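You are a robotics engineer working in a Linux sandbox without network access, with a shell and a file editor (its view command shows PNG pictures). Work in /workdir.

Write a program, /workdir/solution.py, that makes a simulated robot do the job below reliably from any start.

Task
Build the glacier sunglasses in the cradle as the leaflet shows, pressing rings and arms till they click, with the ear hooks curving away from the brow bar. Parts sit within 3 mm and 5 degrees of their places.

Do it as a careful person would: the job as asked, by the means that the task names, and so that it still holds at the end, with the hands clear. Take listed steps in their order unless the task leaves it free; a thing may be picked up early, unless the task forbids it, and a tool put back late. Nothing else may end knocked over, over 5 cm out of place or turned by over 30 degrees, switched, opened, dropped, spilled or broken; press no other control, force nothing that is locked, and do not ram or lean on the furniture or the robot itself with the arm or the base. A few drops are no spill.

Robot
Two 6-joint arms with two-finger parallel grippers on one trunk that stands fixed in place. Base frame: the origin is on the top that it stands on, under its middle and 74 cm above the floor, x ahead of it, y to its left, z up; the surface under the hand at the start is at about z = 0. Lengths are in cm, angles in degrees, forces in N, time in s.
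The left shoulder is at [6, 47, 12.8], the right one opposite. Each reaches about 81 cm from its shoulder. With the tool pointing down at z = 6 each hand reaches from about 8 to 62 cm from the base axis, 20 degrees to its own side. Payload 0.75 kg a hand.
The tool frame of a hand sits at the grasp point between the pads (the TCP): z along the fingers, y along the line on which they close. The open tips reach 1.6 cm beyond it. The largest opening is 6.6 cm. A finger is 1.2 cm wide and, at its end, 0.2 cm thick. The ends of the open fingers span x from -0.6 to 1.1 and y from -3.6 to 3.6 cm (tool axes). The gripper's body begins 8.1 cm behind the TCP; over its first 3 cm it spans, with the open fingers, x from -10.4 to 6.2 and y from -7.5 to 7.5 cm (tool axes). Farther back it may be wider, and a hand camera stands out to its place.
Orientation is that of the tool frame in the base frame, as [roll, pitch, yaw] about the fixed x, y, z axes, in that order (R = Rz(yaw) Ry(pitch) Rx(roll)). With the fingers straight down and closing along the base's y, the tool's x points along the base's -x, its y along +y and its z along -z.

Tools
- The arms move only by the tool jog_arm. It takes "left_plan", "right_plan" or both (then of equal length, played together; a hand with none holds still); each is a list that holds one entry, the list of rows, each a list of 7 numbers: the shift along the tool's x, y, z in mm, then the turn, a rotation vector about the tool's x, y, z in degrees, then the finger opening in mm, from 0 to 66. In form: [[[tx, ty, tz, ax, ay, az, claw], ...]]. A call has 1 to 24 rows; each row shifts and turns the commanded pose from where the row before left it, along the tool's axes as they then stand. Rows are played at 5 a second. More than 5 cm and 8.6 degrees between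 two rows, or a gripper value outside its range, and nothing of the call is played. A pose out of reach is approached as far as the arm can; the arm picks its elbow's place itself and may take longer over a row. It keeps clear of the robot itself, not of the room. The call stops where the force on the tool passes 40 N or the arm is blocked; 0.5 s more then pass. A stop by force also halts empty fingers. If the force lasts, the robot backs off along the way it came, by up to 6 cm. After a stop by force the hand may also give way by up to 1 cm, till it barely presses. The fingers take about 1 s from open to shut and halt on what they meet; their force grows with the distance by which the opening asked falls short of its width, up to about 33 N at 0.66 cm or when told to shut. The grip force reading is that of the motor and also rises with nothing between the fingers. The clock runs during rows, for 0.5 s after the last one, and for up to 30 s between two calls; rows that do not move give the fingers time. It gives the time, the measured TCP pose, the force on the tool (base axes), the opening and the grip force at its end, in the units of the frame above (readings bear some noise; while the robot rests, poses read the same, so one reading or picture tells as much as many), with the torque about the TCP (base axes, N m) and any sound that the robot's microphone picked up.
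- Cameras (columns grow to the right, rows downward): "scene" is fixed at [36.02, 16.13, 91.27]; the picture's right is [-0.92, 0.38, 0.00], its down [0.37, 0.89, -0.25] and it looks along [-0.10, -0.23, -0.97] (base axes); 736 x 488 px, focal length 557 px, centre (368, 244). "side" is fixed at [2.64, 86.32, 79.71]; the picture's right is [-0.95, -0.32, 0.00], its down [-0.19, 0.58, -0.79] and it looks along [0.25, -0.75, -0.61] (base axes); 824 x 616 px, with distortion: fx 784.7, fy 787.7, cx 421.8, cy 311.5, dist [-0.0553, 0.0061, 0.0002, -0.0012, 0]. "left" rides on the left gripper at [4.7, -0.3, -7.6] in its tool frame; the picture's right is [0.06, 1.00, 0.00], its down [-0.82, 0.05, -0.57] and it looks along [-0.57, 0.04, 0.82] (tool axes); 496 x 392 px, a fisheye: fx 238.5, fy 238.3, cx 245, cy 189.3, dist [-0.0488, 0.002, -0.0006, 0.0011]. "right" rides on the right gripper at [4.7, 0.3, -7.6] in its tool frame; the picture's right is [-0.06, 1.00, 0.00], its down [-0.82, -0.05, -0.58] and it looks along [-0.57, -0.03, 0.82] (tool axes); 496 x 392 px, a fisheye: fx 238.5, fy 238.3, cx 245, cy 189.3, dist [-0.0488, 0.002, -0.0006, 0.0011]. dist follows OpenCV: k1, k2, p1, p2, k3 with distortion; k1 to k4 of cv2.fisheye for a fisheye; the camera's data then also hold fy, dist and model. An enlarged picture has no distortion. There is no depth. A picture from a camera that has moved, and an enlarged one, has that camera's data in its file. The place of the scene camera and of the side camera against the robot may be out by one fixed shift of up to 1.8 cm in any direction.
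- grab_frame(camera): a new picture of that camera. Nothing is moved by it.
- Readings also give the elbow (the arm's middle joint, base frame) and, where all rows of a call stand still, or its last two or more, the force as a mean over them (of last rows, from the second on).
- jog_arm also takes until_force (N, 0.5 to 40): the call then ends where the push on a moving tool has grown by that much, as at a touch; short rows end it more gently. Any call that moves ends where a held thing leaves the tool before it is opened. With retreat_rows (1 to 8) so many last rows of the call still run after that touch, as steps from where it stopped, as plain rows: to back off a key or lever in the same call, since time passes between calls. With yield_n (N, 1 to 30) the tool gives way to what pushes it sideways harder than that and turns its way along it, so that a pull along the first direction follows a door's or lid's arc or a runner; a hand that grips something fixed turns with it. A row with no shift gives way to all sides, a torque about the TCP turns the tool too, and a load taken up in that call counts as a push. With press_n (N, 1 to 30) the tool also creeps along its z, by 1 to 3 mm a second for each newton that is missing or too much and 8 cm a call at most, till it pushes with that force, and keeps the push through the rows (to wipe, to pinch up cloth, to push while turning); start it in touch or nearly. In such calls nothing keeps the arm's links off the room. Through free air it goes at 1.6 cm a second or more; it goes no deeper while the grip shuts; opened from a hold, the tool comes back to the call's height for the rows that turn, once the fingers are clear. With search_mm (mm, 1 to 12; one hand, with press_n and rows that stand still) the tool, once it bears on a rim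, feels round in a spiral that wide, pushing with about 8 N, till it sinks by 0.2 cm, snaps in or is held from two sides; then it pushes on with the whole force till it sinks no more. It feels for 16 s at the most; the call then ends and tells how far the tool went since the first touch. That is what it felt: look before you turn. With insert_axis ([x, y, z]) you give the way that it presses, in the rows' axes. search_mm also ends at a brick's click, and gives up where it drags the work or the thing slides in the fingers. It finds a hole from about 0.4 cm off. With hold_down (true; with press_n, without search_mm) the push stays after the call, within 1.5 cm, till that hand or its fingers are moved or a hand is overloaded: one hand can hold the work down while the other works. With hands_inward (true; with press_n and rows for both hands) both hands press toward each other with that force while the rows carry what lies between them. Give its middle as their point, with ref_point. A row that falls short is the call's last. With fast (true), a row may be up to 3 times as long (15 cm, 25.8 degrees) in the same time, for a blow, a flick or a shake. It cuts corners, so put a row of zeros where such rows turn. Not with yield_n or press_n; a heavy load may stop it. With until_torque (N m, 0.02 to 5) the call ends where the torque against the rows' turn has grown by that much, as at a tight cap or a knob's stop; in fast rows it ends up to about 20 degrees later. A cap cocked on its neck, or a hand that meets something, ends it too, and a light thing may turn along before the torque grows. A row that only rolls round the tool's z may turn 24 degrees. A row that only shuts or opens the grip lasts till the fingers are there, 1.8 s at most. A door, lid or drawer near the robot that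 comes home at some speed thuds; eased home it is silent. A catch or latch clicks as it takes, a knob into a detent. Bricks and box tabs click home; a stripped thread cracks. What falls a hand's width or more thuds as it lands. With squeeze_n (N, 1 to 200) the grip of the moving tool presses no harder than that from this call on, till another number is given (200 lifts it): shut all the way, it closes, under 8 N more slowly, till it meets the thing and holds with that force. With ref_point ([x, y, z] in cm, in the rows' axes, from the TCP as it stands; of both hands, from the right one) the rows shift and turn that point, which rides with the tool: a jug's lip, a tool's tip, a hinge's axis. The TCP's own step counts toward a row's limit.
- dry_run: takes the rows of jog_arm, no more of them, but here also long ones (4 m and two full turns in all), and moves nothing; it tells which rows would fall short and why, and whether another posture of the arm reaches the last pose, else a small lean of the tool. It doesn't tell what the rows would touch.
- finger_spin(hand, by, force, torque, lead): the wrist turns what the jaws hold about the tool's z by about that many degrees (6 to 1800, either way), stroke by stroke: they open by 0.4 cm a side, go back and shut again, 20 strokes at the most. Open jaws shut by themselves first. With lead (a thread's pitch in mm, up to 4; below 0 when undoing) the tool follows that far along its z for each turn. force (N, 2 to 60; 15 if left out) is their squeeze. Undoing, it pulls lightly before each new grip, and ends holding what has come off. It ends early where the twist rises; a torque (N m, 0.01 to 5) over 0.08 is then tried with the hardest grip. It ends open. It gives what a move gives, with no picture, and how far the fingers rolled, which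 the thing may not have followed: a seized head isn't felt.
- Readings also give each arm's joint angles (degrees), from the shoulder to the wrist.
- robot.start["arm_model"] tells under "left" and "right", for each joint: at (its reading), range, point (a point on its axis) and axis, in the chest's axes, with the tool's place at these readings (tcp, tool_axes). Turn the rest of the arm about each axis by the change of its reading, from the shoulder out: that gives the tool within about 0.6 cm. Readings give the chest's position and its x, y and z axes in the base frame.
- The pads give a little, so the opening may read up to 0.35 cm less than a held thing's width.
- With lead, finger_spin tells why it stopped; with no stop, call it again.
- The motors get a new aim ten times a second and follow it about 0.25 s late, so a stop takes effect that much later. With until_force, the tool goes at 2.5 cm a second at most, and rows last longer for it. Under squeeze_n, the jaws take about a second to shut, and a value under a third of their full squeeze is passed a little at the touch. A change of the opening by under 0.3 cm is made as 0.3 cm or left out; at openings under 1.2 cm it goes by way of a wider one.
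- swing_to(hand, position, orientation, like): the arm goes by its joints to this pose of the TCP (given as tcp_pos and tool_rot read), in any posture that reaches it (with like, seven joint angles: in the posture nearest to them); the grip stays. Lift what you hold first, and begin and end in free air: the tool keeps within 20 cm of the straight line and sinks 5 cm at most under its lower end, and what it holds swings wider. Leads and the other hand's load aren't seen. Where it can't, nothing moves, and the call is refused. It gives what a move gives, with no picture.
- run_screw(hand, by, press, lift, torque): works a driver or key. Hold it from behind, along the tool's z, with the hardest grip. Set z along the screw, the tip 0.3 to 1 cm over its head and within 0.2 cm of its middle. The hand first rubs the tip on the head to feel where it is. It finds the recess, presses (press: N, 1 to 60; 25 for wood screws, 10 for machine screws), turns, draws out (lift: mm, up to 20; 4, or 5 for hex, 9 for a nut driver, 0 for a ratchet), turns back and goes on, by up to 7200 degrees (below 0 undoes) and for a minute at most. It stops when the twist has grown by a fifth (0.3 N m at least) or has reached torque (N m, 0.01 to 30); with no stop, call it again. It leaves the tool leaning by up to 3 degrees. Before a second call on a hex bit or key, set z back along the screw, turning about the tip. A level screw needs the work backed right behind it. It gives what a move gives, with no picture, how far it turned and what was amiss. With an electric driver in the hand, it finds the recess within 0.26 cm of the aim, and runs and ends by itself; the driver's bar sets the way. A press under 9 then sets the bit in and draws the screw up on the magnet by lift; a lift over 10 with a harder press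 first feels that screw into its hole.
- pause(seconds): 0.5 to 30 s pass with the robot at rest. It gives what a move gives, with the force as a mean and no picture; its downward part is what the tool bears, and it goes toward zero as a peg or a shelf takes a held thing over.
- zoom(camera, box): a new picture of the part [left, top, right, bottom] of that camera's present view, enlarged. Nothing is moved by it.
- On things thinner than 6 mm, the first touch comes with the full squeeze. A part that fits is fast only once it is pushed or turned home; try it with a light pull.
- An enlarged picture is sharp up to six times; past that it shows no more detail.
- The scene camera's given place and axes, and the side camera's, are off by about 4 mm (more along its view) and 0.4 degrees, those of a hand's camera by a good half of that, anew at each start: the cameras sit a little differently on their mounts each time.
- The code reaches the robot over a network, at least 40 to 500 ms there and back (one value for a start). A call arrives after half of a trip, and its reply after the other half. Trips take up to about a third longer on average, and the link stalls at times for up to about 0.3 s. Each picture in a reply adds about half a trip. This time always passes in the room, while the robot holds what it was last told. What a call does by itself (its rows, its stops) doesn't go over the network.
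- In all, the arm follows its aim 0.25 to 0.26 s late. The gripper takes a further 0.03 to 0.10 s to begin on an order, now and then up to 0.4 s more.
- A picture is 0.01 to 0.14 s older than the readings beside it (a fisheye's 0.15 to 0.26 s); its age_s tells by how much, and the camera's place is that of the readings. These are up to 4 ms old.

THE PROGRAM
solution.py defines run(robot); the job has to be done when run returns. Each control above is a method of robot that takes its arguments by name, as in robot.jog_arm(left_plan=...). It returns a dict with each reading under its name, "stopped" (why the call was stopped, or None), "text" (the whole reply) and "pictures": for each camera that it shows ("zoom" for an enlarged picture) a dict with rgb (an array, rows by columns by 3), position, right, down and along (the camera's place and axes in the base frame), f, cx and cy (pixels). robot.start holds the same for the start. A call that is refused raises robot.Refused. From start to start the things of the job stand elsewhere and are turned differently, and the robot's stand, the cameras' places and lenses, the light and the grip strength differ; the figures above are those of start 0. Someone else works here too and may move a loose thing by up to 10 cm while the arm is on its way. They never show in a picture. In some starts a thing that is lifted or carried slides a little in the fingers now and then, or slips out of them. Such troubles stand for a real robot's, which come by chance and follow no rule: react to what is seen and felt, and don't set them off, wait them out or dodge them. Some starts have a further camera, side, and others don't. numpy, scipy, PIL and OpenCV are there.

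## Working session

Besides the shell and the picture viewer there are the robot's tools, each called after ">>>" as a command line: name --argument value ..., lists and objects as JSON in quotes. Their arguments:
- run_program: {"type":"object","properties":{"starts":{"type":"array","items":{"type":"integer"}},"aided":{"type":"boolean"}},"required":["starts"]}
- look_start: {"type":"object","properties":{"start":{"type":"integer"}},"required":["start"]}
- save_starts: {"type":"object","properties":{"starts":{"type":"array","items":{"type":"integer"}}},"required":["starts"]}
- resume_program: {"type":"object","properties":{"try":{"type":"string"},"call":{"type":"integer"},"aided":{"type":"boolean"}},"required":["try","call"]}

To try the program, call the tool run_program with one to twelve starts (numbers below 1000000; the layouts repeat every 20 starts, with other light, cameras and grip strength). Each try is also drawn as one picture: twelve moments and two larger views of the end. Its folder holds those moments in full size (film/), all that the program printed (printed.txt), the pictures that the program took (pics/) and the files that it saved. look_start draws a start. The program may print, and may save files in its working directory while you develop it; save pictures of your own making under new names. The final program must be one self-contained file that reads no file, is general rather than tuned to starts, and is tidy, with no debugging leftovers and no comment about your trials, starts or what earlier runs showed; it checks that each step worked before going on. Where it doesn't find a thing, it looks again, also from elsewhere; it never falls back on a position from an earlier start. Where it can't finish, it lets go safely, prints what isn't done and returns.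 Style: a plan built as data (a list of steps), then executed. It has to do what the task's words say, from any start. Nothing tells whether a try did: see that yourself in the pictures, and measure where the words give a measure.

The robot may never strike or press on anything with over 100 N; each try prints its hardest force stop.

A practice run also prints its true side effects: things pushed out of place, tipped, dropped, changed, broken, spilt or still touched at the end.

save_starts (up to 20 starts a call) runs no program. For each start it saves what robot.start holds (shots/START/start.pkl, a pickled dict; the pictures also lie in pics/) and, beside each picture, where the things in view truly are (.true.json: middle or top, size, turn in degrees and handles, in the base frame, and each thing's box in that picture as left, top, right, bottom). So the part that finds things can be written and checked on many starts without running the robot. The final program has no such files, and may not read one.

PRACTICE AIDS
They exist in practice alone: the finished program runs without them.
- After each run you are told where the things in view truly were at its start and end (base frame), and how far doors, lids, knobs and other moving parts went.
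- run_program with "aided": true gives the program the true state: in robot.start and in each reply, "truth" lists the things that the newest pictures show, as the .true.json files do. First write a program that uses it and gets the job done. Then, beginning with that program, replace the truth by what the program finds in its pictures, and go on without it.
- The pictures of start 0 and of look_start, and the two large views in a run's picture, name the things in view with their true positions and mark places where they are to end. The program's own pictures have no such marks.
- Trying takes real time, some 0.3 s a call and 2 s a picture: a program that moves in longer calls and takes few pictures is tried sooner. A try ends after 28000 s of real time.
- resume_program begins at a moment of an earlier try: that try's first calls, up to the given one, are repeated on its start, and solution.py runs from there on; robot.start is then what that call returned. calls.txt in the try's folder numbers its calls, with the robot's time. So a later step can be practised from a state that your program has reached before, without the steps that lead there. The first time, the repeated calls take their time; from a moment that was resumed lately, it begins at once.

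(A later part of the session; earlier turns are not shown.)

View /workdir/ends_036.png

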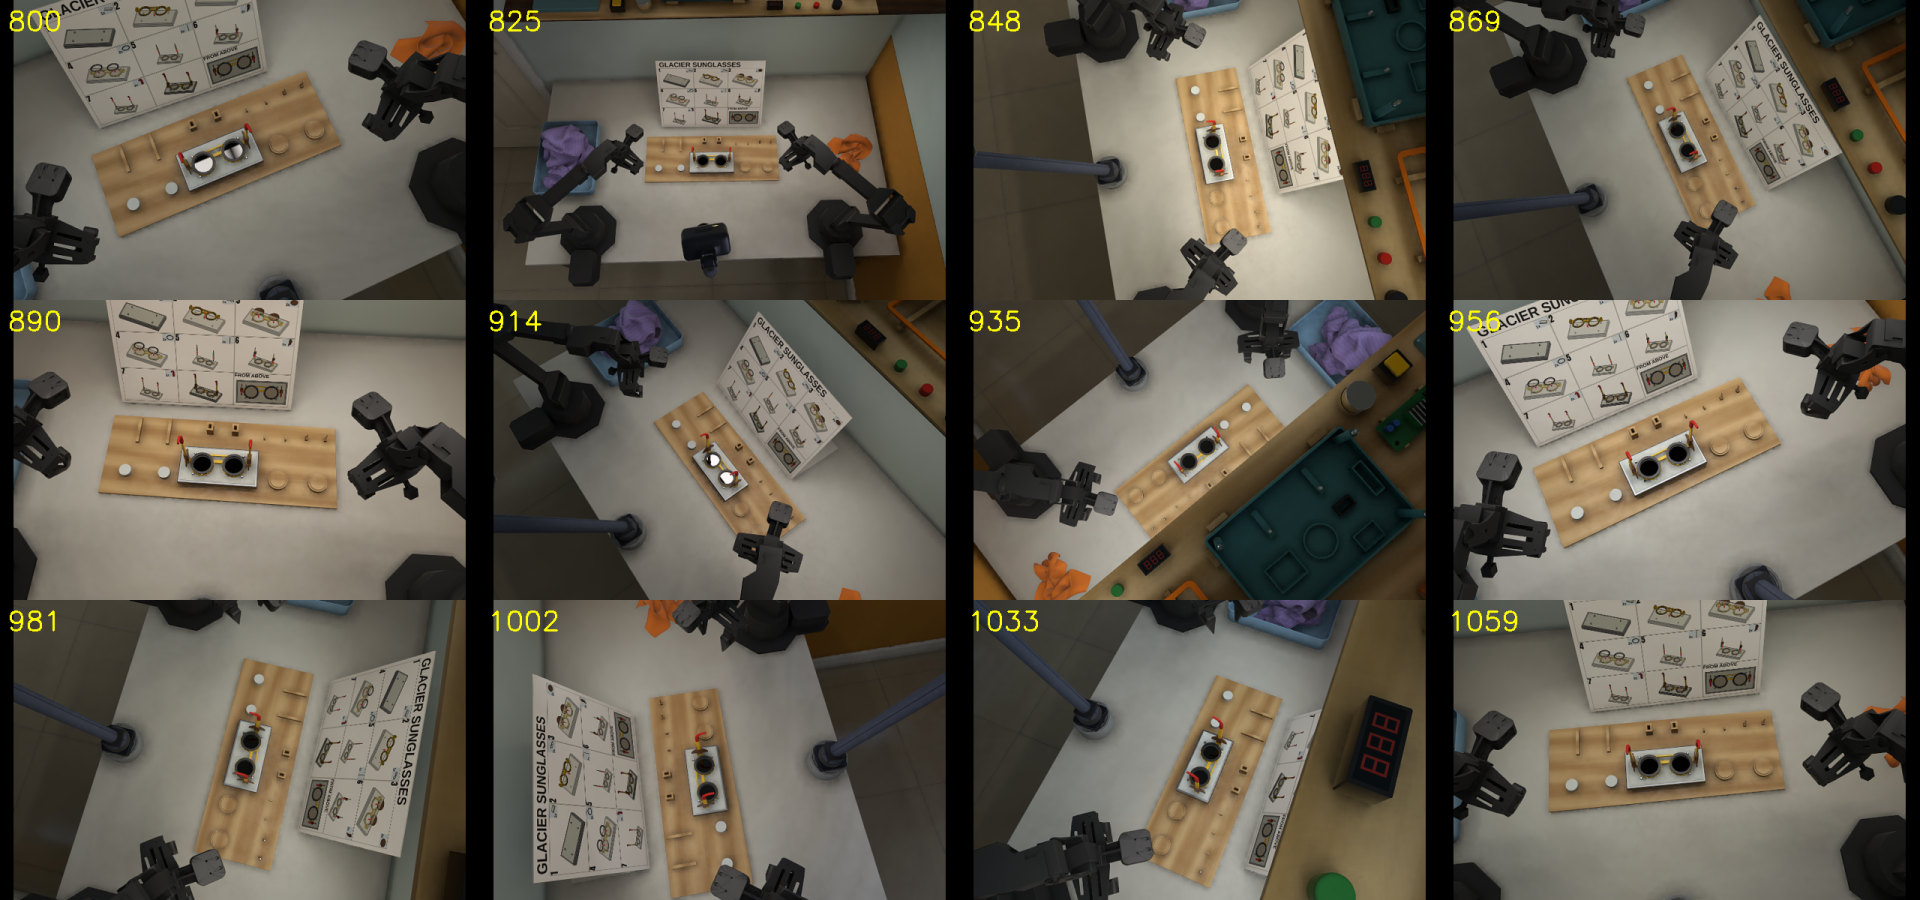

